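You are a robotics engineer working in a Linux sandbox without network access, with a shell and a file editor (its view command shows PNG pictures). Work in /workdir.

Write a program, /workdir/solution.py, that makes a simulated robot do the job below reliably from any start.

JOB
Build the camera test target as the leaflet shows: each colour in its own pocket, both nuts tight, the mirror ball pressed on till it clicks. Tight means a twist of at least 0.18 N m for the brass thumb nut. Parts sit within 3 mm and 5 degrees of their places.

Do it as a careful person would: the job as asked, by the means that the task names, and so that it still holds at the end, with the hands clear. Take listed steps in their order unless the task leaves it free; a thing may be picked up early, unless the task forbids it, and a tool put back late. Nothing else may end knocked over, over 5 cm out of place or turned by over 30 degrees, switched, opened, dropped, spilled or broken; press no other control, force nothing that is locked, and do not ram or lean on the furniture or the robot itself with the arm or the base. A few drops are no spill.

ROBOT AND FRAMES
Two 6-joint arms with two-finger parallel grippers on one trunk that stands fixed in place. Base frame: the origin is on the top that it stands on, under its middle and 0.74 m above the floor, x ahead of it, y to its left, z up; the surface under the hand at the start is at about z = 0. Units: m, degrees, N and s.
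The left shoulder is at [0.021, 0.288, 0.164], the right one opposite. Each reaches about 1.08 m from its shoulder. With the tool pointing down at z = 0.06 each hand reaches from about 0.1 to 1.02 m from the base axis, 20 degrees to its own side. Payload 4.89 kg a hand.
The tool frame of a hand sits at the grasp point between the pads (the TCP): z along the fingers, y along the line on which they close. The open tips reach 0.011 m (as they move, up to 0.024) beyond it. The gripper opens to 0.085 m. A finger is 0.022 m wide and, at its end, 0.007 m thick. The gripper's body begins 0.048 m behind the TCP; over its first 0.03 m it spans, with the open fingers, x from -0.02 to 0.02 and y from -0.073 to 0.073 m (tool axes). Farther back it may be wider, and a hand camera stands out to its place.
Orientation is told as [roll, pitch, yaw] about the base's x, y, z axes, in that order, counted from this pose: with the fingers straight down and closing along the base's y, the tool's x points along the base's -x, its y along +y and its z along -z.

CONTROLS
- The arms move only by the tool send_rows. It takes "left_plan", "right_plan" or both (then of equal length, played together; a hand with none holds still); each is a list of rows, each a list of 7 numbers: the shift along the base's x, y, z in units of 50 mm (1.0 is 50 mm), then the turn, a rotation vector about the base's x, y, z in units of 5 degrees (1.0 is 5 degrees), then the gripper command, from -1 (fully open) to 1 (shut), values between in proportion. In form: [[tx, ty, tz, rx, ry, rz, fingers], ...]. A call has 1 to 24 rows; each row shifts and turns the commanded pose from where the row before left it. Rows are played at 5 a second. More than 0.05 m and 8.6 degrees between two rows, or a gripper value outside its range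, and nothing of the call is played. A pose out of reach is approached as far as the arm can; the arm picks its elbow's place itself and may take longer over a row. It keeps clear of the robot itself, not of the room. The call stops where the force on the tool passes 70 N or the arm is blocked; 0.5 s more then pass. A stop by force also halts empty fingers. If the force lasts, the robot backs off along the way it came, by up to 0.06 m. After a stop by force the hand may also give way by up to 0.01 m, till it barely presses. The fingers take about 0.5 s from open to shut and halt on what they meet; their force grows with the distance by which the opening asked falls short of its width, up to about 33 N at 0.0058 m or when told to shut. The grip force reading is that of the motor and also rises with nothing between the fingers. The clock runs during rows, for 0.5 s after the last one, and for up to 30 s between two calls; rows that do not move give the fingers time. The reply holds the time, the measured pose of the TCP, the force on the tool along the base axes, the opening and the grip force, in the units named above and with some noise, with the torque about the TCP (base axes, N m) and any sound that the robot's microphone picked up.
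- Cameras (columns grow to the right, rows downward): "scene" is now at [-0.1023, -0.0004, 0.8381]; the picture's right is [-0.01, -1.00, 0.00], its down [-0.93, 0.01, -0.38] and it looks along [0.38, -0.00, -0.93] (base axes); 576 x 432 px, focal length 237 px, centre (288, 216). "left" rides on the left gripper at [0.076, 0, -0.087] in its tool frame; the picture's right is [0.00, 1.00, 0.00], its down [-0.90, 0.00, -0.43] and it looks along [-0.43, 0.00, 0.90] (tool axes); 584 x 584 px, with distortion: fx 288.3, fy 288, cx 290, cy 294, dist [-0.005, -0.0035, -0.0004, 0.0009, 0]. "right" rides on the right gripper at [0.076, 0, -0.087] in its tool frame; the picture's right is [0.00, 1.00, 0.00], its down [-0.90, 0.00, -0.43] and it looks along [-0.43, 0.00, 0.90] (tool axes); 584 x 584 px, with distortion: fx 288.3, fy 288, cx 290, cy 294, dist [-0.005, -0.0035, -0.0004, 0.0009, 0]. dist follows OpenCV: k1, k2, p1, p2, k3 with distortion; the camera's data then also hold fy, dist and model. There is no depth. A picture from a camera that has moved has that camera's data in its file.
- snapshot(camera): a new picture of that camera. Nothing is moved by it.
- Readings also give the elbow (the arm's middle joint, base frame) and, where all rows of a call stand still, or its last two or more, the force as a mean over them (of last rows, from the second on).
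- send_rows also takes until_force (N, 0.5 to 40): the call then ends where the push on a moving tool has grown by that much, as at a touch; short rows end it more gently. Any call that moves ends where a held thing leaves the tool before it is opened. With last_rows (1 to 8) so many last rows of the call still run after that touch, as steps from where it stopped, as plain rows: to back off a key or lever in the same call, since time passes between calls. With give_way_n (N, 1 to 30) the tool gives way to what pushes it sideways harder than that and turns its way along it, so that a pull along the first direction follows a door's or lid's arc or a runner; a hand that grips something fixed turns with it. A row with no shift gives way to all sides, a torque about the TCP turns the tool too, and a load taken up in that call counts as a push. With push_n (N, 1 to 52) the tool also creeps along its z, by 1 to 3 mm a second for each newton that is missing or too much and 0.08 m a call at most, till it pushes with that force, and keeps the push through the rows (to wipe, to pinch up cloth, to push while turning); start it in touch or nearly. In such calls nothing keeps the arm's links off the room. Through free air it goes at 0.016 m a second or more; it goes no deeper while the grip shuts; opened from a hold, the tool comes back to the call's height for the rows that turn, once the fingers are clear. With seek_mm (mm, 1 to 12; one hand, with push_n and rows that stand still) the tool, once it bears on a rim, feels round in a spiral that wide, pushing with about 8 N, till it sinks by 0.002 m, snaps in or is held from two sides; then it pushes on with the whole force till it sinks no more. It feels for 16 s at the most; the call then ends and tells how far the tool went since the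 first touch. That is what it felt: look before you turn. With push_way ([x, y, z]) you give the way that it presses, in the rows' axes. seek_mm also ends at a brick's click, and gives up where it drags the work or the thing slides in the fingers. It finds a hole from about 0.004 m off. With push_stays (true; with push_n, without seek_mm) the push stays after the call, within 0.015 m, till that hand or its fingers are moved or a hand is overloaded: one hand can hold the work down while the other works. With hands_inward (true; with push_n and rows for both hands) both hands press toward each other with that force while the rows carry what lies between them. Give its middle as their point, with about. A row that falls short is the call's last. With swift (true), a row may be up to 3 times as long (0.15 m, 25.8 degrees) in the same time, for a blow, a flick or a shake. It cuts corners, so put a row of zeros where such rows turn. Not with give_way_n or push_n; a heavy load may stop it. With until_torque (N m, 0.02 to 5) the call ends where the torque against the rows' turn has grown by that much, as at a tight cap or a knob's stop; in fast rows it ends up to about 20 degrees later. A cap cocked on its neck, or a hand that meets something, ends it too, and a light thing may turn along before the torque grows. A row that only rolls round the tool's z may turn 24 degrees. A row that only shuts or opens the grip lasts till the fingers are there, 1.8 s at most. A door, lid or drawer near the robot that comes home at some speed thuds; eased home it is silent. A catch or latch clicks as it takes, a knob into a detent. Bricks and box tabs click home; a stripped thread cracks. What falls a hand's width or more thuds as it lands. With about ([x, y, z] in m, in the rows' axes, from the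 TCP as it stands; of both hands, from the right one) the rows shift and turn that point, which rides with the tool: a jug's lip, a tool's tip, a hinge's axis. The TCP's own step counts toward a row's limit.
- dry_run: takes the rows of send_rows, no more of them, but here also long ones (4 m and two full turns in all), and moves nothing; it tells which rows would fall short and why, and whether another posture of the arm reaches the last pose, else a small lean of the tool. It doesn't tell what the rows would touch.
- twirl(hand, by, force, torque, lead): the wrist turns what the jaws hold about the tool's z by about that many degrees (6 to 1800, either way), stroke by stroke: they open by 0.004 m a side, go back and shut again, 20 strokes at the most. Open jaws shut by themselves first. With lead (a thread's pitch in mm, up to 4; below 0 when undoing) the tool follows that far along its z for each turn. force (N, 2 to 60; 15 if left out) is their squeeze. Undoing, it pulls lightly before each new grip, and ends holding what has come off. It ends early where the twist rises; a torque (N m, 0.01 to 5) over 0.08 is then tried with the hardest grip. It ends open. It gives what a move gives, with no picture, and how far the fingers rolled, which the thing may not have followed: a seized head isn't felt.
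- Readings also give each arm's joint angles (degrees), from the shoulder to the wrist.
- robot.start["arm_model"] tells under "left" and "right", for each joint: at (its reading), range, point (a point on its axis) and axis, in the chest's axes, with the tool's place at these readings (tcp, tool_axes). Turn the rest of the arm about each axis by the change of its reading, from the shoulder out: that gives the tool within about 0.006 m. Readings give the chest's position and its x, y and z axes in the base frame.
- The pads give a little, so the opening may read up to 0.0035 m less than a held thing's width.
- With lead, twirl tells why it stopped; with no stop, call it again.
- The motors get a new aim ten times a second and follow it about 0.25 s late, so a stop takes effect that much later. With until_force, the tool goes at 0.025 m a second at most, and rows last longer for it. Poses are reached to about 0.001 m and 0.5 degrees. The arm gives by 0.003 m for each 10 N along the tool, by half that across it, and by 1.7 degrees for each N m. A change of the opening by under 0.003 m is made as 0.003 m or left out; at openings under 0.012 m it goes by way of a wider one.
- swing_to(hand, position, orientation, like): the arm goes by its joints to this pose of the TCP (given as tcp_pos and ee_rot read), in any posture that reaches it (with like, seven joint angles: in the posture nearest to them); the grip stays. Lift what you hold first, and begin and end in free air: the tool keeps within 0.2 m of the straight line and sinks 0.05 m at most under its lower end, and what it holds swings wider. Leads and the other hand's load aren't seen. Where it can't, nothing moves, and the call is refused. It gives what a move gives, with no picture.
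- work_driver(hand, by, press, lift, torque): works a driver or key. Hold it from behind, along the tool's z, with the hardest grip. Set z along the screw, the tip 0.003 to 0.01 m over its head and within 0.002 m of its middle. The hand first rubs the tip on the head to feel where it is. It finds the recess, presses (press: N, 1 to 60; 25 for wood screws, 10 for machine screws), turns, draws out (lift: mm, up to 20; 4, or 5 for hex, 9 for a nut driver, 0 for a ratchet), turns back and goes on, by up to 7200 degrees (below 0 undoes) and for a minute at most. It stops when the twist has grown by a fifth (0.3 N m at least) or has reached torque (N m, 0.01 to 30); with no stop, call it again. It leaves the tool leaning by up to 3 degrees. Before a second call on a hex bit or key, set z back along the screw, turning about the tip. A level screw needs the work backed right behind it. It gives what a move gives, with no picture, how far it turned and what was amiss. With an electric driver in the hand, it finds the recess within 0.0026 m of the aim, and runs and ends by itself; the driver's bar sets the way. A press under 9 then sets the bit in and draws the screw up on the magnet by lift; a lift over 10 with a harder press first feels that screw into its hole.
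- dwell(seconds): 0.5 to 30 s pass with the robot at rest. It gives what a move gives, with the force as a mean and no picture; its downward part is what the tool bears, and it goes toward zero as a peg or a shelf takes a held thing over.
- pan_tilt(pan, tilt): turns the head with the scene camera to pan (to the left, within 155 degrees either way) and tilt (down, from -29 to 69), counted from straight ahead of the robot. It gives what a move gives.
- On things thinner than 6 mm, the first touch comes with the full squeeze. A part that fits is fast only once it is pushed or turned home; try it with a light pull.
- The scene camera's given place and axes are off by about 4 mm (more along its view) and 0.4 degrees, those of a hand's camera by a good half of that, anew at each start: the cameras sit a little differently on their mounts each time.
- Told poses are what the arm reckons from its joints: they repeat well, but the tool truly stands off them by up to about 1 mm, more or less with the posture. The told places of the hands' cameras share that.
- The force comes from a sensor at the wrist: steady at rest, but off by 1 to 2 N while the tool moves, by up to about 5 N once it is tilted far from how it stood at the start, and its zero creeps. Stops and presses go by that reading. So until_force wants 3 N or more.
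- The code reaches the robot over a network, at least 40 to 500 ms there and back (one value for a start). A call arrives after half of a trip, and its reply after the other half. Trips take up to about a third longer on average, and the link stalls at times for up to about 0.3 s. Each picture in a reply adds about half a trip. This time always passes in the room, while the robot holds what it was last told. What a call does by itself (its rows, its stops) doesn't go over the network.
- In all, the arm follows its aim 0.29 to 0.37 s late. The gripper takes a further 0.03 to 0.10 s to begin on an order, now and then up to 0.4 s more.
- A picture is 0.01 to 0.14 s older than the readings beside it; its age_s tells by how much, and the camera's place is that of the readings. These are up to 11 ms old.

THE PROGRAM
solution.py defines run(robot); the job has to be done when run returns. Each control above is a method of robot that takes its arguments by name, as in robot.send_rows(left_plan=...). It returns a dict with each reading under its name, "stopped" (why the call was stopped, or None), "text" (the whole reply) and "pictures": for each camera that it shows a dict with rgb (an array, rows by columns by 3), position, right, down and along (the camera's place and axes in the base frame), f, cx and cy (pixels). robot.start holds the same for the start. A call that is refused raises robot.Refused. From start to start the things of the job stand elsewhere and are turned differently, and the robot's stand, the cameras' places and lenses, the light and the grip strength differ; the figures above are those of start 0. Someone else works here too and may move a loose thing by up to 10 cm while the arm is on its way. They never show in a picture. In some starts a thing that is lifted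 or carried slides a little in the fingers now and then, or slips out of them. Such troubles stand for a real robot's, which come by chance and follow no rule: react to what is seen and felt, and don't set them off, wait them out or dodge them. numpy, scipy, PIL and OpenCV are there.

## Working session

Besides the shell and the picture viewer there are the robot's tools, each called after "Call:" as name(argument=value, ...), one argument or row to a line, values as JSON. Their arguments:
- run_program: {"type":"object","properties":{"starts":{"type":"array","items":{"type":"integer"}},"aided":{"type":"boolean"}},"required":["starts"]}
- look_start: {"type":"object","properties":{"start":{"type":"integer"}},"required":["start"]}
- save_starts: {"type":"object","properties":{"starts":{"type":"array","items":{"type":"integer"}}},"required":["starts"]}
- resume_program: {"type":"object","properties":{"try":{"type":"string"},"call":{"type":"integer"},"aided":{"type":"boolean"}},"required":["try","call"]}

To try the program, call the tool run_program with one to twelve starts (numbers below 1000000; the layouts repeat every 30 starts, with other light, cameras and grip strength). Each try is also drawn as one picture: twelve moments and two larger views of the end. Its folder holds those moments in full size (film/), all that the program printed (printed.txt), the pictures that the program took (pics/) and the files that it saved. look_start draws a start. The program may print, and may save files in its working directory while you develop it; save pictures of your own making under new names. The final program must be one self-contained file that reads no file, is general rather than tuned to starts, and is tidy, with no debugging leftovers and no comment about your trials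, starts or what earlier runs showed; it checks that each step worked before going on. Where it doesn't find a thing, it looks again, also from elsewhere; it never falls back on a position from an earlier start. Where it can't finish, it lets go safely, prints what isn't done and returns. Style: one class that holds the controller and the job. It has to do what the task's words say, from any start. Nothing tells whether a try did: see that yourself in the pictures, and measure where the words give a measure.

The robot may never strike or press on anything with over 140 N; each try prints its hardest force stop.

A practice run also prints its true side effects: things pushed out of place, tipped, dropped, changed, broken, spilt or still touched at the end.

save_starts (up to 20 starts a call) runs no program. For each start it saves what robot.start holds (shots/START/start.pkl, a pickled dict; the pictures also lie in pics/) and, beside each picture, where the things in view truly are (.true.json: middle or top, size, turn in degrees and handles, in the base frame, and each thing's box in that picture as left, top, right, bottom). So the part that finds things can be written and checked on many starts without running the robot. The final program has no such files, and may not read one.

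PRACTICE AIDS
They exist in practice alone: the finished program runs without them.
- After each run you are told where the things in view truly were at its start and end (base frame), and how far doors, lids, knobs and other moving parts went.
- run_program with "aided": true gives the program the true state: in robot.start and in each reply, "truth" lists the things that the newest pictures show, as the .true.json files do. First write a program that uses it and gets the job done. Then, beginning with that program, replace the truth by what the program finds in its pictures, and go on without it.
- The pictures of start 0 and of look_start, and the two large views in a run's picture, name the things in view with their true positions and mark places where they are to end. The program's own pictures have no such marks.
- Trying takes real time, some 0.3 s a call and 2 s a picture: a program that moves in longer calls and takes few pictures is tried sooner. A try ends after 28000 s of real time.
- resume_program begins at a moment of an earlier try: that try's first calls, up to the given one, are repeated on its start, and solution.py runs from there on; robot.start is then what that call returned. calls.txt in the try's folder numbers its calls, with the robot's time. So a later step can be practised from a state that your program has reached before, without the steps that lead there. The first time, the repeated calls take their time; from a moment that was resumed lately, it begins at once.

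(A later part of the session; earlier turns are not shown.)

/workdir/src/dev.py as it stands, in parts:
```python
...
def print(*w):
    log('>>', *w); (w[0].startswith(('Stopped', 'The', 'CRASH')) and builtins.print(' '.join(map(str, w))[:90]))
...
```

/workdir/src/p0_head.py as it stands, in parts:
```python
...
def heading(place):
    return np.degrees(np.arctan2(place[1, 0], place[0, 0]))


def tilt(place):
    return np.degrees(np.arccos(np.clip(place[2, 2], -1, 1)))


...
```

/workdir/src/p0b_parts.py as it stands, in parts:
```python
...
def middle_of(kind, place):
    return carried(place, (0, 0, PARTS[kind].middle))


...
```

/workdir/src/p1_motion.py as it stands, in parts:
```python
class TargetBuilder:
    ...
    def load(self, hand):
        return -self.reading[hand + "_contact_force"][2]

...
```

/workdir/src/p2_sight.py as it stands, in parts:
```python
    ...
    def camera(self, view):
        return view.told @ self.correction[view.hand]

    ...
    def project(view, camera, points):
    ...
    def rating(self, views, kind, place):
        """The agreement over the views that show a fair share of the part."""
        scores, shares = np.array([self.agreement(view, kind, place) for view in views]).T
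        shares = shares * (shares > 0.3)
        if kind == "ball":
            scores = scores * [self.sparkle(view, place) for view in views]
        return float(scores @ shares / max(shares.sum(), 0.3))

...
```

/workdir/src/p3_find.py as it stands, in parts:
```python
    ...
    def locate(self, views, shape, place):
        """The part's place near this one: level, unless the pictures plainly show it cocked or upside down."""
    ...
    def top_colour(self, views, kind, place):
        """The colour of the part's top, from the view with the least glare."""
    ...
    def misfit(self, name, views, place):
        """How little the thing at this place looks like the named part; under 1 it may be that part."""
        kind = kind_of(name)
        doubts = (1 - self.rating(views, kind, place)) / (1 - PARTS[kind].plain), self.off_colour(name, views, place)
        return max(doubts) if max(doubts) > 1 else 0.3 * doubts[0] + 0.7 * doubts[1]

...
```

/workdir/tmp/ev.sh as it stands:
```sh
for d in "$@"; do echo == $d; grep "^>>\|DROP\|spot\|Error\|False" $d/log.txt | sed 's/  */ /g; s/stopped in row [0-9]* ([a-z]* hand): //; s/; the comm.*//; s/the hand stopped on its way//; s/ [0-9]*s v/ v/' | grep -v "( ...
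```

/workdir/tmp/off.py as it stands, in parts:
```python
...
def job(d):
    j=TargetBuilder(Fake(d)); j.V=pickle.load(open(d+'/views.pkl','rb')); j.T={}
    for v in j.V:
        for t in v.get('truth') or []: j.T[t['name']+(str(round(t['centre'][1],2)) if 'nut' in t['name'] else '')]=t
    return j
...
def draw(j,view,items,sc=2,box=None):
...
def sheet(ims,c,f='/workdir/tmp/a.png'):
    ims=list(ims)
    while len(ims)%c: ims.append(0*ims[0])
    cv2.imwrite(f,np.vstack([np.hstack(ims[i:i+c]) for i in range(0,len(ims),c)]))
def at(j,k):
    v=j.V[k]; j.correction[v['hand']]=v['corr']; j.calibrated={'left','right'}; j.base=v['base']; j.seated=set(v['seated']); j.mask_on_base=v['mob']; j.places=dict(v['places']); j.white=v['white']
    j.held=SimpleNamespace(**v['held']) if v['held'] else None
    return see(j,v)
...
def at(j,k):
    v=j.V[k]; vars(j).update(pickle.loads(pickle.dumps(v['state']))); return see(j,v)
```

```bash
cd /workdir && N=30 bash tmp/ev.sh runs/030* && grep -h "nut \[\|worked" runs/030_start12/log.txt runs/030_start17/log.txt | sed 's/  */ /g' | cut -c1-170; grep -h "pull" runs/030*/log.txt | awk '{printf "%s ", $NF}'
```

```text
== runs/030_start12
>> red block: it isn't in the fingers
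 [166 v33] spot [ 238.1 -235.8 13.8] 0.37 [ 238.3 -236. 3.4 92.1 1.3] az 64 T(239 -235 f4 y2 t0)
>> first nut:  (the held thing left the tool
>> first nut:  (out of reach)
>> first nut: no way leads there
>> first nut:  (out of reach)
>> first nut: no way leads there
>> first nut:  (out of reach)
>> first nut: no way leads there
>> first nut:  (out of reach)
>> first nut: no way leads there
>> first nut:  (out of reach)
>> first nut: no way leads there
>> first nut:  (out of reach)
>> first nut: no way leads there
>> first nut:  (out of reach)
>> first nut: no way leads there
>> first nut:  (out of reach)
>> first nut: no way leads there
>> first nut:  (out of reach)
>> first nut: no way leads there
>> Stopped: the first nut isn't in its place. Not done: both nuts tight, the mirror ball pressed on.
== runs/030_start17
>> grey block:  (the held thing left the tool
 [231 v43] spot [ 281.5 -351.5 13.8] 0.23 [ 282. -351.4 3.8 48. 0. ] az 54 T(283 -351 f4 y-42 t0)
>> second nut: it doesn't go into its seat
 [541 v81] spot [223.5 -20.8 39.2] 2.00 [233.7 -48.6 21.4 -98.3 23.6] az -100 T(186 -55 f33 y134 t0)
 [553 v84] spot [339. -63.6 54.8] 2.00 [351.8 -52.3 20.9 134.7 37.5] az 140 T(186 -55 f33 y134 t0)
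 [571 v89] spot [351.8 -96.9 9.7] 2.00 [ 343.1 -96.6 42.9 -119.9 39.9] az -120 T(360 -240 f4 y-68 t0)
 [583 v92] spot [344.4 -71.8 38.4] 2.00 [305.7 -75. 23.8 0.6 79.5] az 1 T(186 -55 f33 y134 t0)
 [622 v97] spot [ 360. -240. 15.] 0.17 [ 360.5 -239.9 3.5 0. 0.1] az -170 T(360 -240 f4 y-68 t0)
>> second nut:  (the held thing left the tool
 [663 v105] spot [385.3 -82.6 40.8] 0.18 [385.4 -82.1 31.4 -0.1 0. ] az -13 T(385 -82 f32 y-71 t0)
 [816 v114] worked first nut 0.09 False turns 6.21 grip 24.6
>> ball: it doesn't go into its seat
 [1063 v133] spot [253.2 168.9 27.3] 0.14 [243.8 208. 38.4 91.7 111.7] az -85 T(246 179 f-11 y162 t112)
>> ball: it has to be set upright first
 [1111 v142] spot [176.3 144.3 15.7] 1.14 [180.7 145.5 -14.9 0. 0.1] az 2 T(176 144 f-6 y-158 t180)
 [1143 v145] spot [180.4 -57.8 20.6] 1.16 [ 220.2 -9.5 43.2 -105.3 61.4] az -105 T(176 144 f-6 y-158 t180)
 [1166 v150] spot [189.6 -61.8 21.9] 1.27 [165.8 -79. 76.1 -89.3 96. ] az 92 T(176 144 f-6 y-158 t180)
 [1184 v155] spot [ 520.3 -122.3 60.3] 1.14 [ 529.1 -119.2 41.2 -102.4 47.5] az -104 T(176 144 f-6 y-158 t180)
>> ball: it isn't to be seen within reach
 [1248 v163] spot [178.5 144.6 30. ] 0.24 [152.5 169.7 -10.3 -47.4 55.6] az -47 T(176 144 f-6 y-158 t180)
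>> ball: the fingers met something
 [1414 v172] spot [179.1 144.5 31.8] 1.03 [178.7 142.4 -22.1 -0. 0.1] az -168 T(176 144 f-6 y-158 t180)
 [1426 v175] spot [332.3 -66.6 49.6] 1.25 [280.5 -79.5 32. 179.1 92.5] az -0 T(176 144 f-6 y-158 t180)
 [1497 v180] spot [175.6 143.6 14.1] 0.30 [178.8 142.3 -20. 0. 0.1] az -9 T(176 144 f-6 y-158 t180)
 [1510 v183] spot [220.4 -64.2 71.3] 1.25 [ 274. -72.3 44.1 -147. 56.3] az -147 T(176 144 f-6 y-158 t180)
 [1528 v188] spot [ 520.8 -123.7 58.3] 1.19 [ 540.2 -157. 55.3 123.3 69.7] az 124 T(176 144 f-6 y-158 t180)
 [1577 v193] spot [182.6 120.1 48.8] 1.04 [178.9 146.9 -19.1 0. 0.1] az -0 T(176 144 f-6 y-158 t180)
 [1589 v196] spot [221.6 8.9 67.4] 1.07 [203.7 22.9 12.6 2.5 76.8] az 3 T(176 144 f-6 y-158 t180)
>> ball: it isn't to be seen within reach
 [1615 v202] spot [176.2 144.5 15.4] 1.13 [180.7 145.9 -14.4 -0.1 0.3] az -2 T(176 144 f-6 y-158 t180)
== runs/030_start18
>> red block:  (the held thing left the tool
 [169 v33] spot [ 259.6 -248.9 13.1] 0.22 [ 259.8 -249. 3.5 97.9 0.2] az 94 T(259 -249 f4 y8 t0)
 [262 v48] sits grey block False [-0.4 -0.5 -1.5 -0. -0. -0.6] r0.46 T(314 27 f10 y-86 t0)
>> first nut: it doesn't go into its seat
 [432 v75] spot [302. 90.3 46.9] 2.00 [280.4 80.3 17.1 -0. 0. ] az -51 T(208 326 f4 y-93 t0)
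 [444 v78] spot [191.9 13.2 15.1] 2.00 [194.7 18.9 11.9 0. 0.2] az 0 T(256 -192 f4 y-83 t0)
 [462 v83] spot [253.3 -27. 51. ] 2.00 [216.6 -54.6 38.8 4.9 39.7] az 6 T(256 -192 f4 y-83 t0)
 [521 v88] spot [ 255.4 -194.1 11.8] 0.20 [ 255.8 -192.8 3.4 0. 0.1] az 6 T(256 -192 f4 y-83 t0)
>> first nut: it doesn't go into its seat
 [614 v100] spot [301.8 96. 6.9] 2.00 [266. 77. 27. 1.5 86. ] az 3 T(208 326 f4 y-93 t0)
 [626 v103] spot [297. 67.4 48.1] 2.00 [266.9 85. 36.7 0. 0.1] az 7 T(257 -192 f4 y-83 t0)
 [645 v108] spot [306.3 75.2 37.8] 2.00 [ 291.4 80.3 24.3 -172.9 81.9] az -177 T(208 326 f4 y-93 t0)
 [663 v113] spot [208.8 324.9 14.5] 0.15 [207.7 325.3 3.9 0.1 0.3] az -178 T(208 326 f4 y-93 t0)
>> second nut:  (the held thing left the tool
 [857 v130] spot [ 258.4 -125.6 11.8] 0.19 [ 259.7 -131.7 3.1 89.1 25.8] az 102 T(259 -128 f-4 y-131 t23)
>> second nut: the fingers met something
 [922 v139] spot [ 259.1 -127.6 10. ] 0.19 [ 260.5 -131.6 2.9 113.4 25.2] az 109 T(259 -128 f-4 y-131 t23)
>> second nut: the fingers met something
 [987 v148] spot [ 259.1 -127.8 10.6] 0.20 [ 259.9 -131.6 2.7 88.9 25. ] az 102 T(259 -128 f-4 y-131 t23)
>> second nut: the fingers met something
 [1052 v157] spot [ 258.8 -127.7 10.6] 0.24 [ 258.9 -132.6 3.5 84.4 28.5] az 92 T(259 -128 f-4 y-131 t23)
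>> second nut:  (the held thing left the tool
 [1103 v166] spot [248.2 -33.4 42.7] 1.03 [ 258.4 -35.1 40.4 -167. 88.6] az -166 T(251 -37 f23 y104 t90)
 [1115 v169] spot [295. 67.9 53.3] 2.00 [259.3 86.4 51. 0.4 77.1] az 1 T(251 -37 f23 y104 t90)
 [1138 v174] spot [ 462. -151.9 49.2] 1.39 [ 481.2 -146.4 42.4 7.3 92.3] az -177 T(284 -81 f33 y140 t0)
>> second nut: no way leads there
 [1172 v180] spot [248.1 -33.1 43.3] 1.09 [ 258.6 -35.1 40.1 -166.9 89.5] az -166 T(251 -37 f23 y104 t90)
 [1196 v185] spot [ 457.4 -151. 46.4] 2.00 [ 450.2 -165. 18.7 -1.1 89.9] az -2 T(284 -81 f33 y140 t0)
 [1215 v190] spot [302.7 63.6 46.8] 2.00 [278.8 80.3 17. -0. 0.1] az -0 T(251 -37 f23 y104 t90)
 [1238 v195] spot [285.3 -90.2 28.9] 2.00 [ 306.1 -83.5 18.7 -166.5 40. ] az -166 T(284 -81 f33 y140 t0)
== runs/030_start19
>> first nut: it doesn't go into its seat
 [382 v64] spot [196.1 390.1 13.9] 0.22 [195.7 390.4 3.6 -0.1 0.2] az 177 T(196 390 f4 y-82 t0)
>> first nut: it isn't where it was
 [418 v72] spot [196.1 391.5 11.9] 0.19 [195.6 390.3 3.7 -0. 0.3] az 179 T(196 390 f4 y-82 t0)
>> first nut: it doesn't go into its seat
 [507 v84] spot [195.8 390.4 13.4] 0.20 [195.6 390.3 3.8 -0. 0.3] az 179 T(195 390 f4 y-83 t0)
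>> first nut: it isn't where it was
 [543 v92] spot [195.6 389.9 14.3] 0.19 [195.4 390.4 3.4 -0.1 0.2] az 176 T(195 390 f4 y-83 t0)
>> first nut: it isn't where it was
 [579 v100] spot [196.1 389.9 14.8] 0.20 [195.5 390.4 3.7 0. 0.3] az -179 T(195 390 f4 y-83 t0)
>> first nut: it isn't where it was
 [615 v108] spot [195.9 390.3 13.8] 0.20 [195.6 390.3 4. 0. 0.3] az -179 T(195 390 f4 y-83 t0)
>> first nut: it isn't where it was
 [648 v115] spot [195.8 390.5 13. ] 0.19 [195.5 390.4 3.6 -0. 0.2] az 178 T(195 390 f4 y-83 t0)
>> first nut: it isn't where it was
 [684 v123] spot [195.8 390.6 13. ] 0.20 [195.7 390.3 3.7 -0.1 0.2] az 177 T(195 390 f4 y-83 t0)
>> first nut: it isn't where it was
 [720 v131] spot [195.9 390.2 13.6] 0.20 [195.4 390.2 3.7 0. 0.3] az -179 T(195 390 f4 y-83 t0)
>> second nut: it doesn't go into its seat
 [904 v149] spot [208.5 -24.5 50.3] 2.00 [200.2 -1.4 40.8 -0. 0. ] az 7 T(213 128 f33 y-165 t0)
 [917 v152] spot [464.2 44.9 32.4] 2.00 [459. 45.6 22.6 -9.7 60.9] az -12 T(213 128 f33 y-165 t0)
 [936 v157] spot [288.8 -28.2 45.7] 2.00 [320.2 -18.1 5. -0. 0.1] az 176 T(218 -185 f4 y-37 t0)
 [953 v160] spot [195.6 -19. 47. ] 2.00 [197.2 4.6 34.4 -0. 0. ] az 174 T(213 128 f33 y-165 t0)
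 [1012 v165] spot [ 217.1 -186.2 12.8] 0.18 [ 218.4 -185.2 4. -0. 0.1] az 160 T(218 -185 f4 y-37 t0)
>> second nut: it doesn't go into its seat
 [1146 v177] spot [ 217.9 -185. 13.6] 0.18 [ 218.9 -185. 4.1 -0. 0.1] az 155 T(218 -185 f4 y-37 t0)
>> second nut: it doesn't go into its seat
 [1280 v189] spot [ 217.2 -185.7 13.7] 0.18 [ 218.4 -185.4 4.2 -0. 0.1] az 150 T(218 -186 f4 y-38 t0)
>> second nut: it doesn't go into its seat
 [1414 v201] spot [ 216.9 -185.6 13.7] 0.18 [ 218. -185.2 4.1 -0. 0.1] az 150 T(217 -185 f4 y-38 t0)
== runs/030_start20
>> blue block: it isn't where it was
 [99 v23] spot [ 189.8 -217.8 13. ] 0.63 [ 192. -217.6 3.3 98.6 0.7] az 92 T(192 -219 f4 y-82 t0)
>> first nut: it doesn't go into its seat
 [423 v73] spot [419.8 -96. 39.4] 1.41 [429.4 -98.9 43.2 -10.4 91.5] az 171 T(262 -171 f4 y-37 t0)
 [441 v76] spot [193.3 368. 44.4] 1.45 [199.9 380.3 36. -76.4 46.3] az -77 T(188 390 f4 y-89 t0)
 [460 v81] spot [188.7 -12. 52.4] 2.00 [197.1 19.1 37.1 -0. 0.1] az 0 T(262 -171 f4 y-37 t0)
 [472 v84] spot [413.3 -99. 52.5] 1.40 [429.2 -95.5 43.9 -10.9 93.1] az 170 T(262 -171 f4 y-37 t0)
 [524 v89] spot [ 263.1 -172. 12.6] 0.18 [ 263. -170.7 3.9 0. 0. ] az -173 T(262 -171 f4 y-37 t0)
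>> first nut: it doesn't go into its seat
 [646 v101] spot [ 263.9 -171.1 13.9] 0.18 [ 263.5 -170.8 3.6 0. 0.1] az 177 T(263 -171 f4 y-37 t0)
>> first nut: it doesn't go into its seat
 [773 v113] spot [ 263.6 -171.2 14.5] 0.18 [ 263.3 -171.3 3.5 0. 0. ] az 151 T(263 -171 f4 y-37 t0)
>> first nut: it doesn't go into its seat
 [867 v125] spot [ 456.7 -306.5 6.4] 1.39 [ 480.2 -318.8 21.2 -74.5 48. ] az -75 T(187 321 f4 y-83 t0)
>> first nut: no place to look from
>> first nut: no place to look from
>> first nut: no place to look from
 [1476 v138] spot [188. 319.3 16.6] 0.15 [187.7 321.5 3.5 -0. 0.3] az 178 T(187 321 f4 y-83 t0)
>> first nut: it doesn't go into its seat
 [1563 v150] spot [187.9 320.1 12.1] 0.14 [188.6 319.5 3.7 -0. 0.3] az 179 T(188 319 f4 y-83 t0)
>> first nut: it doesn't go into its seat
 [1651 v162] spot [193.1 368.3 44.7] 2.00 [208.9 383.2 26. 0. 0. ] az 33 T(188 390 f4 y-89 t0)
 [1668 v165] spot [198.8 -14.7 45.1] 2.00 [ 232.7 -9.8 51.4 -172.5 82.6] az -177 T(263 -171 f4 y-37 t0)
 [1686 v170] spot [184.4 95.2 34.9] 2.00 [181.6 64.5 17.2 -0. 0. ] az 61 T(263 -171 f4 y-37 t0)
 [1738 v175] spot [ 263.4 -172.3 12.6] 0.17 [ 263. -171.1 3.7 0. 0. ] az 167 T(263 -171 f4 y-37 t0)
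>> first nut: it doesn't go into its seat
>> first nut: no place to look from
>> first nut: no place to look from
>> first nut: no place to look from
>> first nut: no place to look from
== runs/030_start21
>> red block: it isn't where it was
 [161 v33] spot [ 225.4 -221.1 11.3] 0.22 [ 225.7 -221.4 3.3 24.1 1.2] az 56 T(225 -221 f4 y-66 t0)
>> mask:  (the held thing left the tool
 [336 v63] spot [313.6 267.5 17.1] 0.23 [313.6 267.9 15. 90.7 0.3] az 126 T(314 268 f15 y-89 t0)
>> first nut: it doesn't go into its seat
 [453 v80] spot [209.3 268.8 16.4] 0.14 [209.8 269.6 3.9 -0. 0.3] az 180 T(210 270 f4 y-89 t0)
>> first nut: it doesn't go into its seat
 [550 v95] spot [208.5 269.1 16.1] 0.14 [209.3 269.9 3.9 -0. 0.3] az 180 T(209 270 f4 y-79 t0)
>> first nut: it doesn't go into its seat
 [637 v107] spot [209.6 268.1 16.4] 0.14 [210.1 268.8 4.1 0.1 0.3] az -176 T(210 270 f4 y-68 t0)
>> first nut: it doesn't go into its seat
 [734 v122] spot [209.8 268.5 16.9] 0.15 [210.1 268.9 4.1 0.1 0.3] az -177 T(210 270 f4 y-68 t0)
>> first nut: it doesn't go into its seat
 [821 v134] spot [209.6 268.9 16.6] 0.14 [210.3 269.5 4. 0.1 0.3] az -178 T(210 270 f4 y-68 t0)
>> first nut: it doesn't go into its seat
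 [908 v146] spot [209.7 269. 16.4] 0.14 [210.2 269.9 4.1 -0. 0.3] az 180 T(210 270 f4 y-68 t0)
>> first nut: it doesn't go into its seat
 [995 v158] spot [209.6 268. 16.9] 0.14 [210.2 268.6 4.1 0.1 0.3] az -177 T(210 269 f4 y-68 t0)
>> first nut: it doesn't go into its seat
 [1082 v170] spot [209.5 268.8 16.9] 0.14 [210.3 269.5 4. 0.1 0.3] az -178 T(210 270 f4 y-68 t0)
>> first nut: it doesn't go into its seat
 [1169 v182] spot [210.1 269. 16.9] 0.14 [210.6 269.8 3.8 0. 0.3] az -179 T(211 270 f4 y-68 t0)
>> first nut: it doesn't go into its seat
>> Stopped: the first nut isn't in its place. Not done: both nuts tight, the mirror ball pressed on.
 [455 540s v69] worked first nut 0 True turns 5.30 grip 18.8
 [777 956s v113] worked second nut 0 True turns 5.30 grip 18.5
 [798 981s v114] first nut [0.0, 0.0, 0.02, 0.01, 0.03, 0.01, 0.01, 0.01, 0.0, 0.03, 0.0, -0.01]
 [814 1001s v114] first nut [0.0, 0.05, 0.05, 0.05, 0.04, 0.04, 0.05, 0.05, 0.05, 0.06, 0.06, 0.08, 0.06, 0.05]
 [816 1003s v114] worked first nut 0.09 False turns 6.21 grip 24.6
 [838 1031s v115] second nut [0.0, 0.01, 0.01, 0.02, 0.02, 0.03, 0.02, 0.03, 0.04, 0.01, 0.05, 0.02]
 [852 1049s v115] second nut [0.0, 0.04, 0.05, 0.07, 0.09, 0.11, 0.05, 0.09, 0.1, 0.09, 0.13, 0.11]
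 [854 1052s v115] worked second nut 0.09 True turns 6.04 grip 24.9
 [868 1068s v116] first nut [0.0, 0.06, 0.02, 0.15, 0.18]
 [870 1070s v116] worked first nut 0.09 True turns 6.31 grip 25.0
 [888 1088s v117] first nut [0.0, 0.22, 0.24, 0.2, 0.09, 0.01, -0.02, 0.28, 0.32]
 [890 1090s v117] worked first nut 0.26 True turns 6.49 grip 25.1
 [906 1108s v118] second nut [0.0, 0.18, 0.2, 0.23, 0.26, 0.29, 0.27]
 [908 1110s v118] worked second nut 0.26 True turns 6.17 grip 24.7
 [939 1144s v119] first nut [0.0, 0.01, 0.25, 0.2, 0.17, 0.06, 0.0, 0.16, 0.36, 0.27, 0.2, 0.11, 0.04, -0.05, 0.35, 0.24, 0.2, 0.13, 0.09, -0.02, -0.02, 0.36]
 [941 1147s v119] worked first nut 0.5 True turns 6.94 grip 25.0
 [975 1185s v120] second nut [0.0, 0.33, 0.36, 0.35, 0.37, 0.25, 0.2, 0.17, 0.06, -0.03, 0.16, 0.35, 0.25, 0.16, 0.14, 0.06, -0.08, 0.29, 0.24, 0.17, 0.17, 0.04, -0.02, -
 [977 1187s v120] worked second nut 0.5 True turns 6.64 grip 25.0
1.1 1.8 0.5 0.7 1.7 0.9 0.6 2.6 1.0 0.7 0.4 1.1 0.6 0.5 1.0 0.4 2.9 0.6 0.3 0.4 0.2 0.3 10.7 0.8 0.4 0.2 0.6 1.5 0.3 0.5 0.6 1.2 1.4 1.5 0.5 -0.6 0.4 1.0 0.4 10.5 0.8 1.3 0.4 0.9 0.9 1.0 0.7 0.8 1.1 1.0 0.3 2.6 0.2 0.5 1.1 0.4 0.5 0.5 0.5 -0.2 -0.2 0.6 0.7 0.3 -0.3 -0.5 0.0 0.2 0.4 0.0 0.4 0.7 0.2 0.6 0.2 1.0 0.2 11.5 0.8 1.6 0.7 1.1 0.7 0.6 1.4 0.6 1.7 0.4 0.3 0.6 1.1 1.2 1.3 1.2 1.0 0.8 1.5 1.2 0.9 0.8 0.9 0.5 0.0 0.5 0.7 1.8 0.4 11.4 0.3 1.5 0.6 0.8 1.3 1.0 1.0 0.7 0.6 0.7 0.6 1.5 0.6 0.3 0.9 1.3 -0.4 0.7 0.7 1.0 0.5 0.3 0.3 -0.1 -0.2 0.4 0.4 0.4 0.8 0.6 0.8 0.5 1.0 0.8 1.0 1.1 1.6 0.8 0.7 -0.1 0.9 1.2 1.5 0.4 0.1 0.9 1.0 0.7 1.2 0.3 0.2 0.5 0.5 1.3 1.1 0.6 1.1 -0.1 0.5 1.0 1.0 0.5 0.9 1.6 0.6 1.1 1.1 1.2 0.5 0.6 1.1 0.9 1.2 0.8 0.6 -0.2 0.2 1.2 1.0 1.0 1.5 0.8 0.4 0.6 0.5 0.6 1.1 1.6 0.3 1.0 1.6 1.2 1.3 1.3 1.3 0.7 3.4 1.2 1.2 0.9 0.4 0.6 0.3 0.5 0.6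 0.4 1.1 0.9 0.9 0.4 0.6 0.7 0.1 0.9 0.9 0.6 0.6 0.0 0.8 0.5 0.2 0.4 0.3 0.4 1.3 0.7 0.5 0.7 1.2 0.4 0.7 0.6 0.7 0.9 0.2 0.5 -0.6 -0.5 1.0 0.8 0.6 1.2 0.7 1.0 0.4 0.3 0.0 0.3 0.9 0.6 0.8 0.8 0.9 0.7 0.9 0.4 0.0 0.7 0.3 0.7 1.3 0.5 0.6 0.9 1.2 0.4 0.1 0.4 0.7 1.3 0.6 0.9 0.7 1.1 0.4 0.7 0.5 0.4 0.7 0.0 0.1 0.4 0.3 0.2 0.4 1.0 1.2 1.0 -0.1 0.8 1.8 1.2 1.1 3.2 2.0 1.0 0.2 0.0 0.5 -0.1 0.5 0.8 0.9 1.2 1.2 -0.1 -0.2 0.1 0.6 0.5 0.8 0.0 0.5 1.3 0.5 0.7 0.4 0.3 0.0 0.1 0.3 0.6 0.9 0.7 0.9 0.6 -1.0 1.0 0.3 0.5 -0.2 0.3 1.1 1.0 0.5 0.8 0.2 0.6 -0.5 -0.1 1.1 0.9 0.8 0.3 -0.3 -0.6 -0.6 0.8 0.6 1.4 0.2 1.2 1.0 0.4 -0.1 0.0 0.4 1.1 0.2 0.6 1.1 1.0 0.9 0.2 0.9 0.0 -0.4 0.9 -0.3 0.2 0.1 0.1 0.6 0.6 0.3 0.3 0.7 0.3 0.5 0.8 -0.3 0.1 0.3 -0.8 -0.1 
```

```bash
cd /workdir
grep -n -B8 -A6 "first nut: the hand stopped on its way (stopped" runs/030_start12/log.txt | cut -c1-200; python3 - <<'E'
import pickle,numpy as np
np.set_printoptions(precision=3,suppress=True,linewidth=200)
V=pickle.load(open('/workdir/runs/030_start12/views.pkl','rb'))
for v in V[-14:]: print(v['name'],v['call'],v['hand'],v['pose'],v['gap'])
E
sed -n 340,372p runs/030_start12/calls.txt | tr '\n' ';'
```

```text
61-   [331 358s v59] picked True mask left [292.8 314.2  14.8  91.    0. ] pose [  9.9 -88.9] 0.0121
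62-   [335 362s v60]   held [ 0.1  0.5  0.3  0.  -0.1 -0. ] r0.80 [251.1   6.2  59.7 -22.1   0.4] T(251 5 f59 y-22 t0)
63-   [335 362s v60]   base [-0.2  1.7  0.2  0.   0.  -0. ] 0.88 0.38 goal [ -0.   10.  -21.8]
64-   [338 366s v60]   above 0.0 err [ 0.6 -0.3 -0.2 -0.2 -0.  -0.2] F [0.0, 0.6, -1.9]
65-   [348 375s v62]   sits mask True [ 0.2 -0.   0.1 -0.1  0.  -0.1] r0.87 T(252 6 f28 y-22 t0)
66-   [361 388s v64]   pull 1.0
67-   [362 389s v64] picked True first nut left [189.7 387.4   2.6   0.    0.3] pose [ 29.9 -15. ] 0.024
68-      STOP 365 stopped in row 5 (left hand): the held thing left the tool; the commanded pose is now the measured one
69:>> first nut: the hand stopped on its way (stopped in row 5 (left hand): the held thing left the tool; the commanded pose is now the measured one)
70-   [377 402s v67] found {'second': [190, 318, 2, 0], 'first': [198, 391, 4, 0]}
71->> first nut: the hand stopped on its way (out of reach)
72->> first nut: no way leads there
73-   [401 427s v71] found {'second': [190, 318, 2, 0], 'first': [198, 391, 3, 0]}
74->> first nut: the hand stopped on its way (out of reach)
75->> first nut: no way leads there
v87 497 left [ 0.32   0.299  0.32  -0.3    0.1   -0.1  ] 0.0848
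v88 501 left [  0.258   0.361   0.13   29.9   -15.1    40.1  ] 0.0848
v89 515 left [ 0.31   0.051  0.148  0.2    0.    24.5  ] 0.0848
v90 518 left [ 0.32  0.12  0.32 -0.1   0.    0.1 ] 0.0848
v91 521 left [ 0.32  0.3   0.32 -0.1   0.    0.1 ] 0.0848
v92 525 left [  0.259   0.362   0.13   30.    -15.1    40.   ] 0.0848
v93 539 left [ 0.31   0.05   0.149  0.     0.    24.5  ] 0.0848
v94 542 left [ 0.319  0.12   0.32  -0.1   -0.1    0.1  ] 0.0848
v95 545 left [ 0.32   0.299  0.32  -0.1   -0.1    0.2  ] 0.0848
v96 549 left [  0.258   0.361   0.13   30.2   -15.2    40.   ] 0.0848
v97 563 left [ 0.311  0.051  0.149  0.     0.4   24.3  ] 0.0848
v98 566 left [0.32  0.12  0.321 0.    0.1   0.   ] 0.0848
v99 569 left [0.32 0.3  0.32 0.   0.1  0.  ] 0.0848
v100 573 left [  0.258   0.363   0.129  30.    -15.1    40.   ] 0.0848
340 368.6 s send_rows;341 368.8 s dry_run;342 368.9 s dry_run;343 371.9 s send_rows;344 372.1 s snapshot;345 372.3 s dry_run;346 372.4 s dry_run;347 375.2 s send_rows;348 375.3 s snapshot;349 375.7 s dry_run;350 375.8 s dry_run;351 376.0 s dry_run;352 376.1 s dry_run;353 380.0 s send_rows;354 380.0 s snapshot;355 380.2 s dry_run;356 383.1 s send_rows;357 383.3 s snapshot;358 384.3 s send_rows;359 386.0 s send_rows;360 387.1 s send_rows;361 388.2 s send_rows;362 389.3 s send_rows;363 389.4 s dry_run;364 389.5 s dry_run;365 390.9 s send_rows;366 392.0 s send_rows;367 392.9 s send_rows;368 393.0 s dry_run;369 393.1 s dry_run;370 396.2 s send_rows;371 396.2 s snapshot;372 396.4 s dry_run;
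```

View /workdir/runs/030_start12/film.png

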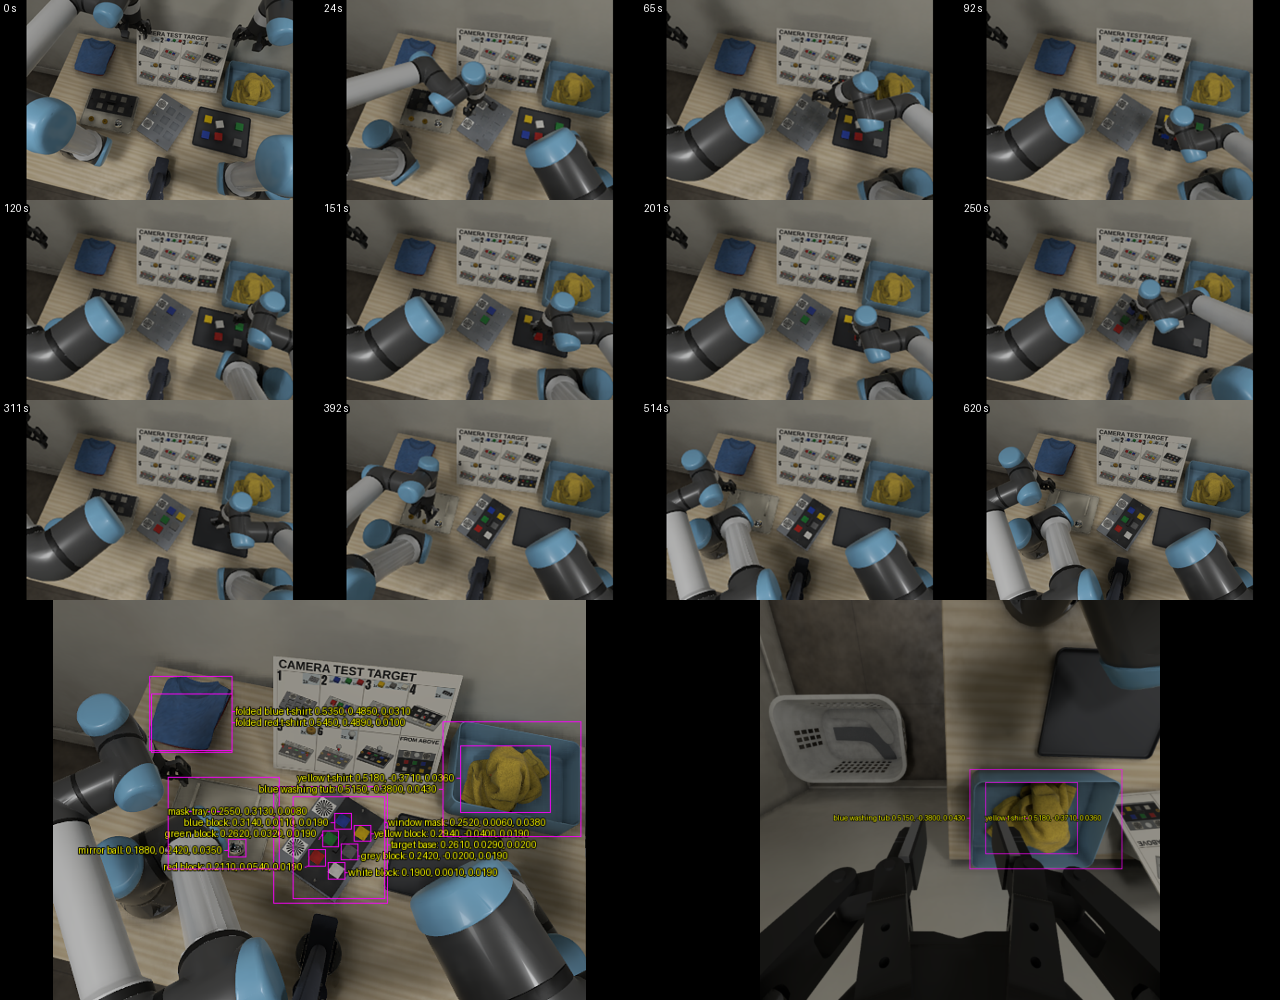

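```bash
cd /workdir && cat > tmp/t1.py <<'E'
exec(open('/workdir/tmp/off.py').read())
def xyz(p): return np.r_[p[:3, 3] * 1e3, heading(p), tilt(p)]
j=job('runs/030_start19')
ims=[]
for ks in ((65,66),(73,74),(85,86),(93,94)):
    vs=[at(j,k) for k in ks]
    at(j,ks[0]); 
    p=j.places['first nut']; print(xyz(p), [j.V[k]['pose'] for k in ks])
    q=j.locate(vs[:1],'nut',p); print(' ',xyz(q), j.rating(vs[:1],'nut',q))
    r=j.locate(vs,'nut',q); print(' ',xyz(r), [j.rating([v],'nut',r) for v in vs], j.misfit('first nut',vs,r), j.top_colour(vs,'nut',r))
    for v in vs: ims+= [draw(j,v,[('nut',r)],4,130)]
sheet(ims,4)
E
python3 tmp/t1.py
```

```text
[195.7  390.37   3.56  -0.07   0.22] [array([ 0.26,  0.48,  0.09, 15.2 , 30.  , 70.  ]), array([  0.21,   0.39,   0.07,  -0.1 ,  29.7 , -14.9 ])]
  [195.1  390.35   2.79  -0.08   0.47] 0.43200102187097594
  [195.62 389.94   2.61   0.9    0.28] [0.39714877244711955, 0.39656242481838955] 1.0966261843040825 [0.16 0.11 0.01]
[195.57 390.28   3.67  -0.03   0.28] [array([ 0.26,  0.48,  0.09, 15.1 , 29.9 , 69.9 ]), array([  0.2 ,   0.39,   0.07,   0.1 ,  30.2 , -15.  ])]
  [195.21 390.57   2.85  -0.05   0.44] 0.4784684911281359
  [195.5  390.28   3.04   2.78   0.46] [0.3986683894192509, 0.6295899484117423] 0.26502045331882 [0.17 0.12 0.02]
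[195.62 390.35   3.75  -0.03   0.27] [array([ 0.26,  0.48,  0.09, 15.  , 30.1 , 69.9 ]), array([  0.21,   0.39,   0.07,  -0.1 ,  30.  , -15.1 ])]
  [194.88 390.6    3.04  -0.05   0.45] 0.4728452573036084
  [195.24 390.37   3.07   3.23   0.19] [0.45757082915452957, 0.4010672065011633] 1.037601785767552 [0.17 0.11 0.02]
[195.42 390.42   3.41  -0.1    0.23] [array([ 0.26,  0.48,  0.09, 14.9 , 30.1 , 69.9 ]), array([  0.21,   0.39,   0.07,   0.1 ,  29.9 , -14.8 ])]
  [194.64 390.4    2.58  -0.12   0.5 ] 0.4625022362397468
  [195.33 390.21   3.     1.02   0.3 ] [0.4168836968503742, 0.4000249761312079] 1.0755375700167433 [0.17 0.11 0.01]
```

View /workdir/tmp/a.png

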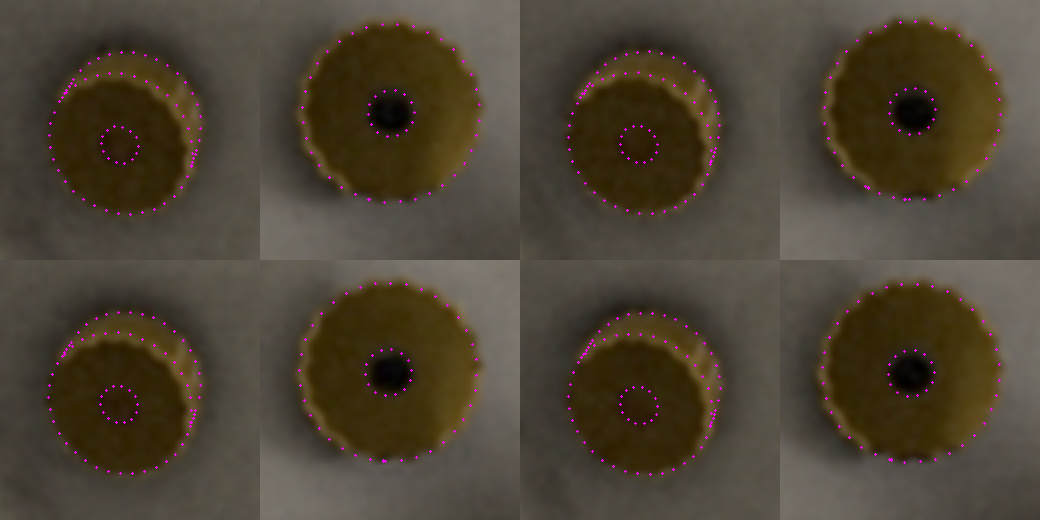

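```bash
cd /workdir && grep -n -A34 "picked True ball" runs/030_start17/log.txt | head -48 | sed 's/  */ /g; s/stopped in row [0-9]* ([a-z]* hand): //; s/; the comm.*//' | cut -c1-170
```

```text
184: [996 1211s v123] picked True ball left [242.2 202. 3.7 0. 0.3] pose [-9.9 15. ] 0.0389
185- [1000 1214s v124] held [ 0.2 0.3 0.3 -0. 0.1 0. ] r0.32 [285.2 40.6 55.6 -14.7 0.5] T(285 42 f53 y-122 t6)
186- [1000 1214s v124] base [ 0. 0.2 0.3 -0. 0. -0. ] 0.75 0.57 goal [ -0. -9.9 -15. ]
187- [1003 1217s v124] above 9.4 err [ 0.1 0. 9.1 -0.1 -0.2 -0.2] F [1.6, -0.8, 0.3]
188- [1008 1220s v125] held [-0. 0.3 0.2 0. 0. 0. ] r0.31 [285.8 40.6 56. -14.7 0.3] T(285 41 f53 y-122 t7)
189- [1008 1220s v125] base [-0.2 -0. 0.2 -0. 0. -0. ] 0.75 0.57 goal [ -0. -9.9 -15. ]
190- [1011 1224s v125] above 9.1 err [ 0.3 -0.4 8.6 0. 0.2 0.3] F [1.0, -0.9, 0.3]
191- SEEK ['the left tool went since the first touch: [-0.0002, -0.0033, -0.0018]']
192- [1012 1241s v125] above 7.4 err [ 0.2 -3.6 6.9 0.1 -0.1 -0.2] F [2.7, 1.2, 5.7]
193- [1017 1244s v126] held [-1.1 -0. 2.1 -0. 1.1 0. ] r0.24 [284. 40.4 55.8 -14.7 1.2] T(284 42 f51 y-122 t11)
194- [1017 1244s v126] base [ 0.3 0.2 0. 0. 0. -0. ] 0.77 0.56 goal [ 0. -11. -15.]
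195- [1020 1248s v126] above 9.8 err [ 0.5 -0.7 9.3 0.1 0. -0.2] F [1.4, -0.3, -0.8]
196- STOP 1021 it sank and bears again, or is held from two sides
197- SEEK ['the left tool went since the first touch: [-0.0019, 0.0022, -0.0113]']
198- [1021 1254s v126] above -1.3 err [-1.7 2. -1.9 1.2 0. -0.3] F [1.5, 0.0, 0.6]
199- [1028 1260s v127] held [ 6.9 -0.1 3. 0. -1.4 -0. ] r0.23 [291.6 38.4 58.9 -15.1 1.1] T(285 43 f56 y-123 t18)
200- [1028 1260s v127] base [-0.2 0.1 0.1 0. 0. -0. ] 0.74 0.58 goal [ 0. -9.6 -15. ]
201- [1031 1264s v127] above -1.9 err [-0.3 0.5 -2.5 -0.1 0. -0.1] F [1.4, 0.2, 0.3]
202- STOP 1034 it sank and bears again, or is held from two sides
203- SEEK ['the left tool went since the first touch: [-0.0029, 0.0091, -0.011]']
204- [1034 1275s v127] above -17.6 err [ -2. 10.2 -18.4 -5.2 -0.1 -0.4] F [1.9, -0.1, -0.2]
205->> ball: it doesn't go into its seat
206- [1051 1292s v130] found {}
207- [1063 1308s v133] spot [253.2 168.9 27.3] 0.14 [243.8 208. 38.4 91.7 111.7] az -85 T(246 179 f-11 y162 t112)
208- [1081 1338s v136] pull 1.3
209: [1082 1339s v136] picked True ball left [244.3 207.8 38.4 92. 112.6] pose [ 62. -84.8] 0.0397
210->> ball: it has to be set upright first
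211- [1099 1360s v139] found {'ball': [177, 145, -25, 0]}
212- [1111 1377s v142] spot [176.3 144.3 15.7] 1.14 [180.7 145.5 -14.9 0. 0.1] az 2 T(176 144 f-6 y-158 t180)
213- [1143 1395s v145] spot [180.4 -57.8 20.6] 1.16 [ 220.2 -9.5 43.2 -105.3 61.4] az -105 T(176 144 f-6 y-158 t180)
214- [1149 1406s v147] found {'ball': [178, 147, -19, 0]}
215- [1166 1424s v150] spot [189.6 -61.8 21.9] 1.27 [165.8 -79. 76.1 -89.3 96. ] az 92 T(176 144 f-6 y-158 t180)
216- [1172 1436s v152] found {'ball': [176, 144, -27, 0]}
217- [1184 1454s v155] spot [ 520.3 -122.3 60.3] 1.14 [ 529.1 -119.2 41.2 -102.4 47.5] az -104 T(176 144 f-6 y-158 t180)
218- [1192 1470s v157] found {'ball': [177, 140, -20, 0]}
219->> ball: it isn't to be seen within reach
220- [1206 1490s v160] found {'ball': [177, 147, -13, 0]}
221- [1248 1510s v163] spot [178.5 144.6 30. ] 0.24 [152.5 169.7 -10.3 -47.4 55.6] az -47 T(176 144 f-6 y-158 t180)
222->> ball: the fingers met something
223- [1372 1558s v169] found {'ball': [179, 145, -10, 0]}
224- [1414 1578s v172] spot [179.1 144.5 31.8] 1.03 [178.7 142.4 -22.1 -0. 0.1] az -168 T(176 144 f-6 y-158 t180)
225- [1426 1597s v175] spot [332.3 -66.6 49.6] 1.25 [280.5 -79.5 32. 179.1 92.5] az -0 T(176 144 f-6 y-158 t180)
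226- [1432 1608s v177] found {'ball': [176, 144, -27, 0]}
227- [1497 1630s v180] spot [175.6 143.6 14.1] 0.30 [178.8 142.3 -20. 0. 0.1] az -9 T(176 144 f-6 y-158 t180)
228- [1510 1651s v183] spot [220.4 -64.2 71.3] 1.25 [ 274. -72.3 44.1 -147. 56.3] az -147 T(176 144 f-6 y-158 t180)
229- [1516 1661s v185] found {'ball': [176, 144, -27, 0]}
230- [1528 1679s v188] spot [ 520.8 -123.7 58.3] 1.19 [ 540.2 -157. 55.3 123.3 69.7] az 124 T(176 144 f-6 y-158 t180)
231- [1535 1692s v190] found {'ball': [223, 10, 28, 0]}
```

```bash
cd /workdir && cat > tmp/t1.py <<'E'
exec(open('/workdir/tmp/off.py').read())
def xyz(p): return np.r_[p[:3, 3] * 1e3, heading(p), tilt(p)]
j=job('runs/030_start17')
ims=[]
for k in (121,122,123):
    v=at(j,k); ims.append(draw(j,v,[('ball',j.places['ball'])],3,170))
for k in (124,125,126):
    v=at(j,k); p=v.tool@j.held.place; ims.append(draw(j,v,[('ball',p)],3,170)); print([t for t in j.V[k]['truth'] if 'ball' in t['name']], middle_of('ball',p))
sheet(ims,3)
E
python3 tmp/t1.py
```

```text
[{'name': 'mirror ball', 'centre': [0.285, 0.042, 0.087], 'size': [0.04, 0.04, 0.062], 'yaw': -122.0, 'tilt': 6, 'foot_top_z': [0.053, 0.12]}] [0.29 0.04 0.1 ]
[{'name': 'mirror ball', 'centre': [0.285, 0.041, 0.087], 'size': [0.04, 0.04, 0.062], 'yaw': -122.0, 'tilt': 7, 'foot_top_z': [0.053, 0.121]}] [0.29 0.04 0.1 ]
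[{'name': 'mirror ball', 'centre': [0.284, 0.042, 0.087], 'size': [0.04, 0.04, 0.062], 'yaw': -122.0, 'tilt': 11, 'foot_top_z': [0.051, 0.123]}] [0.29 0.04 0.1 ]
```

View /workdir/tmp/a.png

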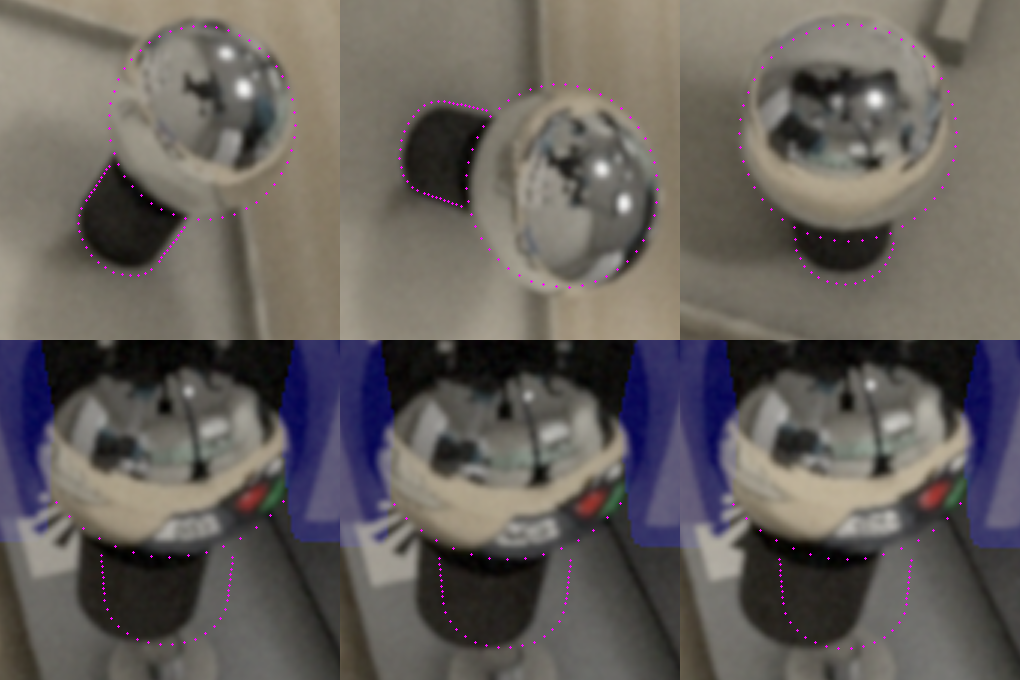

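```bash
cd /workdir && cat > tmp/t1.py <<'E'
exec(open('/workdir/tmp/off.py').read())
def xyz(p): return np.r_[p[:3, 3] * 1e3, heading(p), tilt(p)]
ims=[]
def crop(j,k,pt,box=130,sc=2):
    v=at(j,k); c=(j.project(v,j.camera(v),np.array([pt]))[0]*sc).astype(int); c=np.clip(c,box,584*sc-box)
    im=cv2.resize((np.clip(v.image/255,0,1)**.7*255).astype(np.uint8),None,fx=sc,fy=sc,interpolation=cv2.INTER_CUBIC)[c[1]-box:c[1]+box,c[0]-box:c[0]+box]
    return im[::-1,::-1,::-1].copy()
j=job('runs/030_start17')
for k in (131,132,140,141): 
    t=[t for t in j.V[k]['truth'] if 'ball' in t['name']][0]; print(t); ims.append(crop(j,k,t['centre']))
j=job('runs/030_start18')
for k in (129,130,164,165): ims.append(crop(j,k,(.259,-.128,.01) if k<150 else (.251,-.037,.04)))
sheet(ims,4)
E
python3 tmp/t1.py; grep -n "^>>\|STOP" runs/030_start20/log.txt | grep -v "sank" | sed 's/  */ /g; s/stopped in row [0-9]* ([a-z]* hand): //; s/; the comm.*//' | cut -c1-150 | sed -n 1,14p; python3 - <<'E'
import pickle,numpy as np
np.set_printoptions(precision=3,suppress=True,linewidth=200)
V=pickle.load(open('/workdir/runs/030_start20/views.pkl','rb'))
last=None
for v in V:
    t=[t['centre'] for t in v['truth'] if 'tub' in t['name']]
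    if t and t!=last: print(v['name'],v['call'],t); last=t
for v in V[120:132]: print(v['name'],v['call'],v['hand'],v['pose'],v['gap'])
E
```

```text
{'name': 'mirror ball', 'centre': [0.246, 0.179, 0.027], 'size': [0.04, 0.04, 0.062], 'yaw': 162.0, 'tilt': 112, 'foot_top_z': [-0.011, 0.065]}
{'name': 'mirror ball', 'centre': [0.246, 0.179, 0.027], 'size': [0.04, 0.04, 0.062], 'yaw': 162.0, 'tilt': 112, 'foot_top_z': [-0.011, 0.065]}
{'name': 'mirror ball', 'centre': [0.176, 0.144, 0.025], 'size': [0.04, 0.04, 0.062], 'yaw': -158.0, 'tilt': 180, 'foot_top_z': [-0.006, 0.056]}
{'name': 'mirror ball', 'centre': [0.176, 0.144, 0.025], 'size': [0.04, 0.04, 0.062], 'yaw': -158.0, 'tilt': 180, 'foot_top_z': [-0.006, 0.056]}
7:>> blue block: it isn't where it was
95:>> first nut: it doesn't go into its seat
138:>> first nut: it doesn't go into its seat
175:>> first nut: it doesn't go into its seat
212:>> first nut: it doesn't go into its seat
215:>> first nut: no place to look from
217:>> first nut: no place to look from
218:>> first nut: no place to look from
255:>> first nut: it doesn't go into its seat
292:>> first nut: it doesn't go into its seat
334:>> first nut: it doesn't go into its seat
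336:>> first nut: no place to look from
337:>> first nut: no place to look from
339:>> first nut: no place to look from
v00 9 [[0.515, -0.38, 0.043]]
v125 867 [[0.521, -0.38, 0.043]]
v126 871 [[0.522, -0.38, 0.043]]
v120 848 left [  0.264  -0.008   0.149  -0.2     0.2   -60.3  ] 0.04
v121 851 left [ 0.321 -0.01   0.321  0.2    0.2    0.1  ] 0.04
v122 854 left [ 0.321 -0.19   0.32   0.     0.     0.1  ] 0.04
v123 859 left [  0.402  -0.342   0.123  30.1   -14.9   -80.   ] 0.04
v124 863 left [   0.398   -0.276    0.122   30.1    -14.9   -139.8  ] 0.04
v125 867 left [   0.374   -0.376    0.084    0.1     29.7   -139.8  ] 0.04
v126 871 left [   0.385   -0.263    0.142   29.9    -14.9   -140.1  ] 0.04
v127 890 left [  0.415  -0.352   0.141  30.1   -14.8   -50.3  ] 0.04
v128 1043 left [ 0.29  -0.27   0.289  0.1   -0.2    0.   ] 0.04
v129 1046 left [ 0.29 -0.09  0.29  0.1  -0.1   0.  ] 0.04
v130 1055 left [  0.45   -0.383   0.159  -0.1   -30.    -20.   ] 0.04
v131 1125 left [   0.404   -0.359    0.142   29.9    -14.9   -140.1  ] 0.04
```

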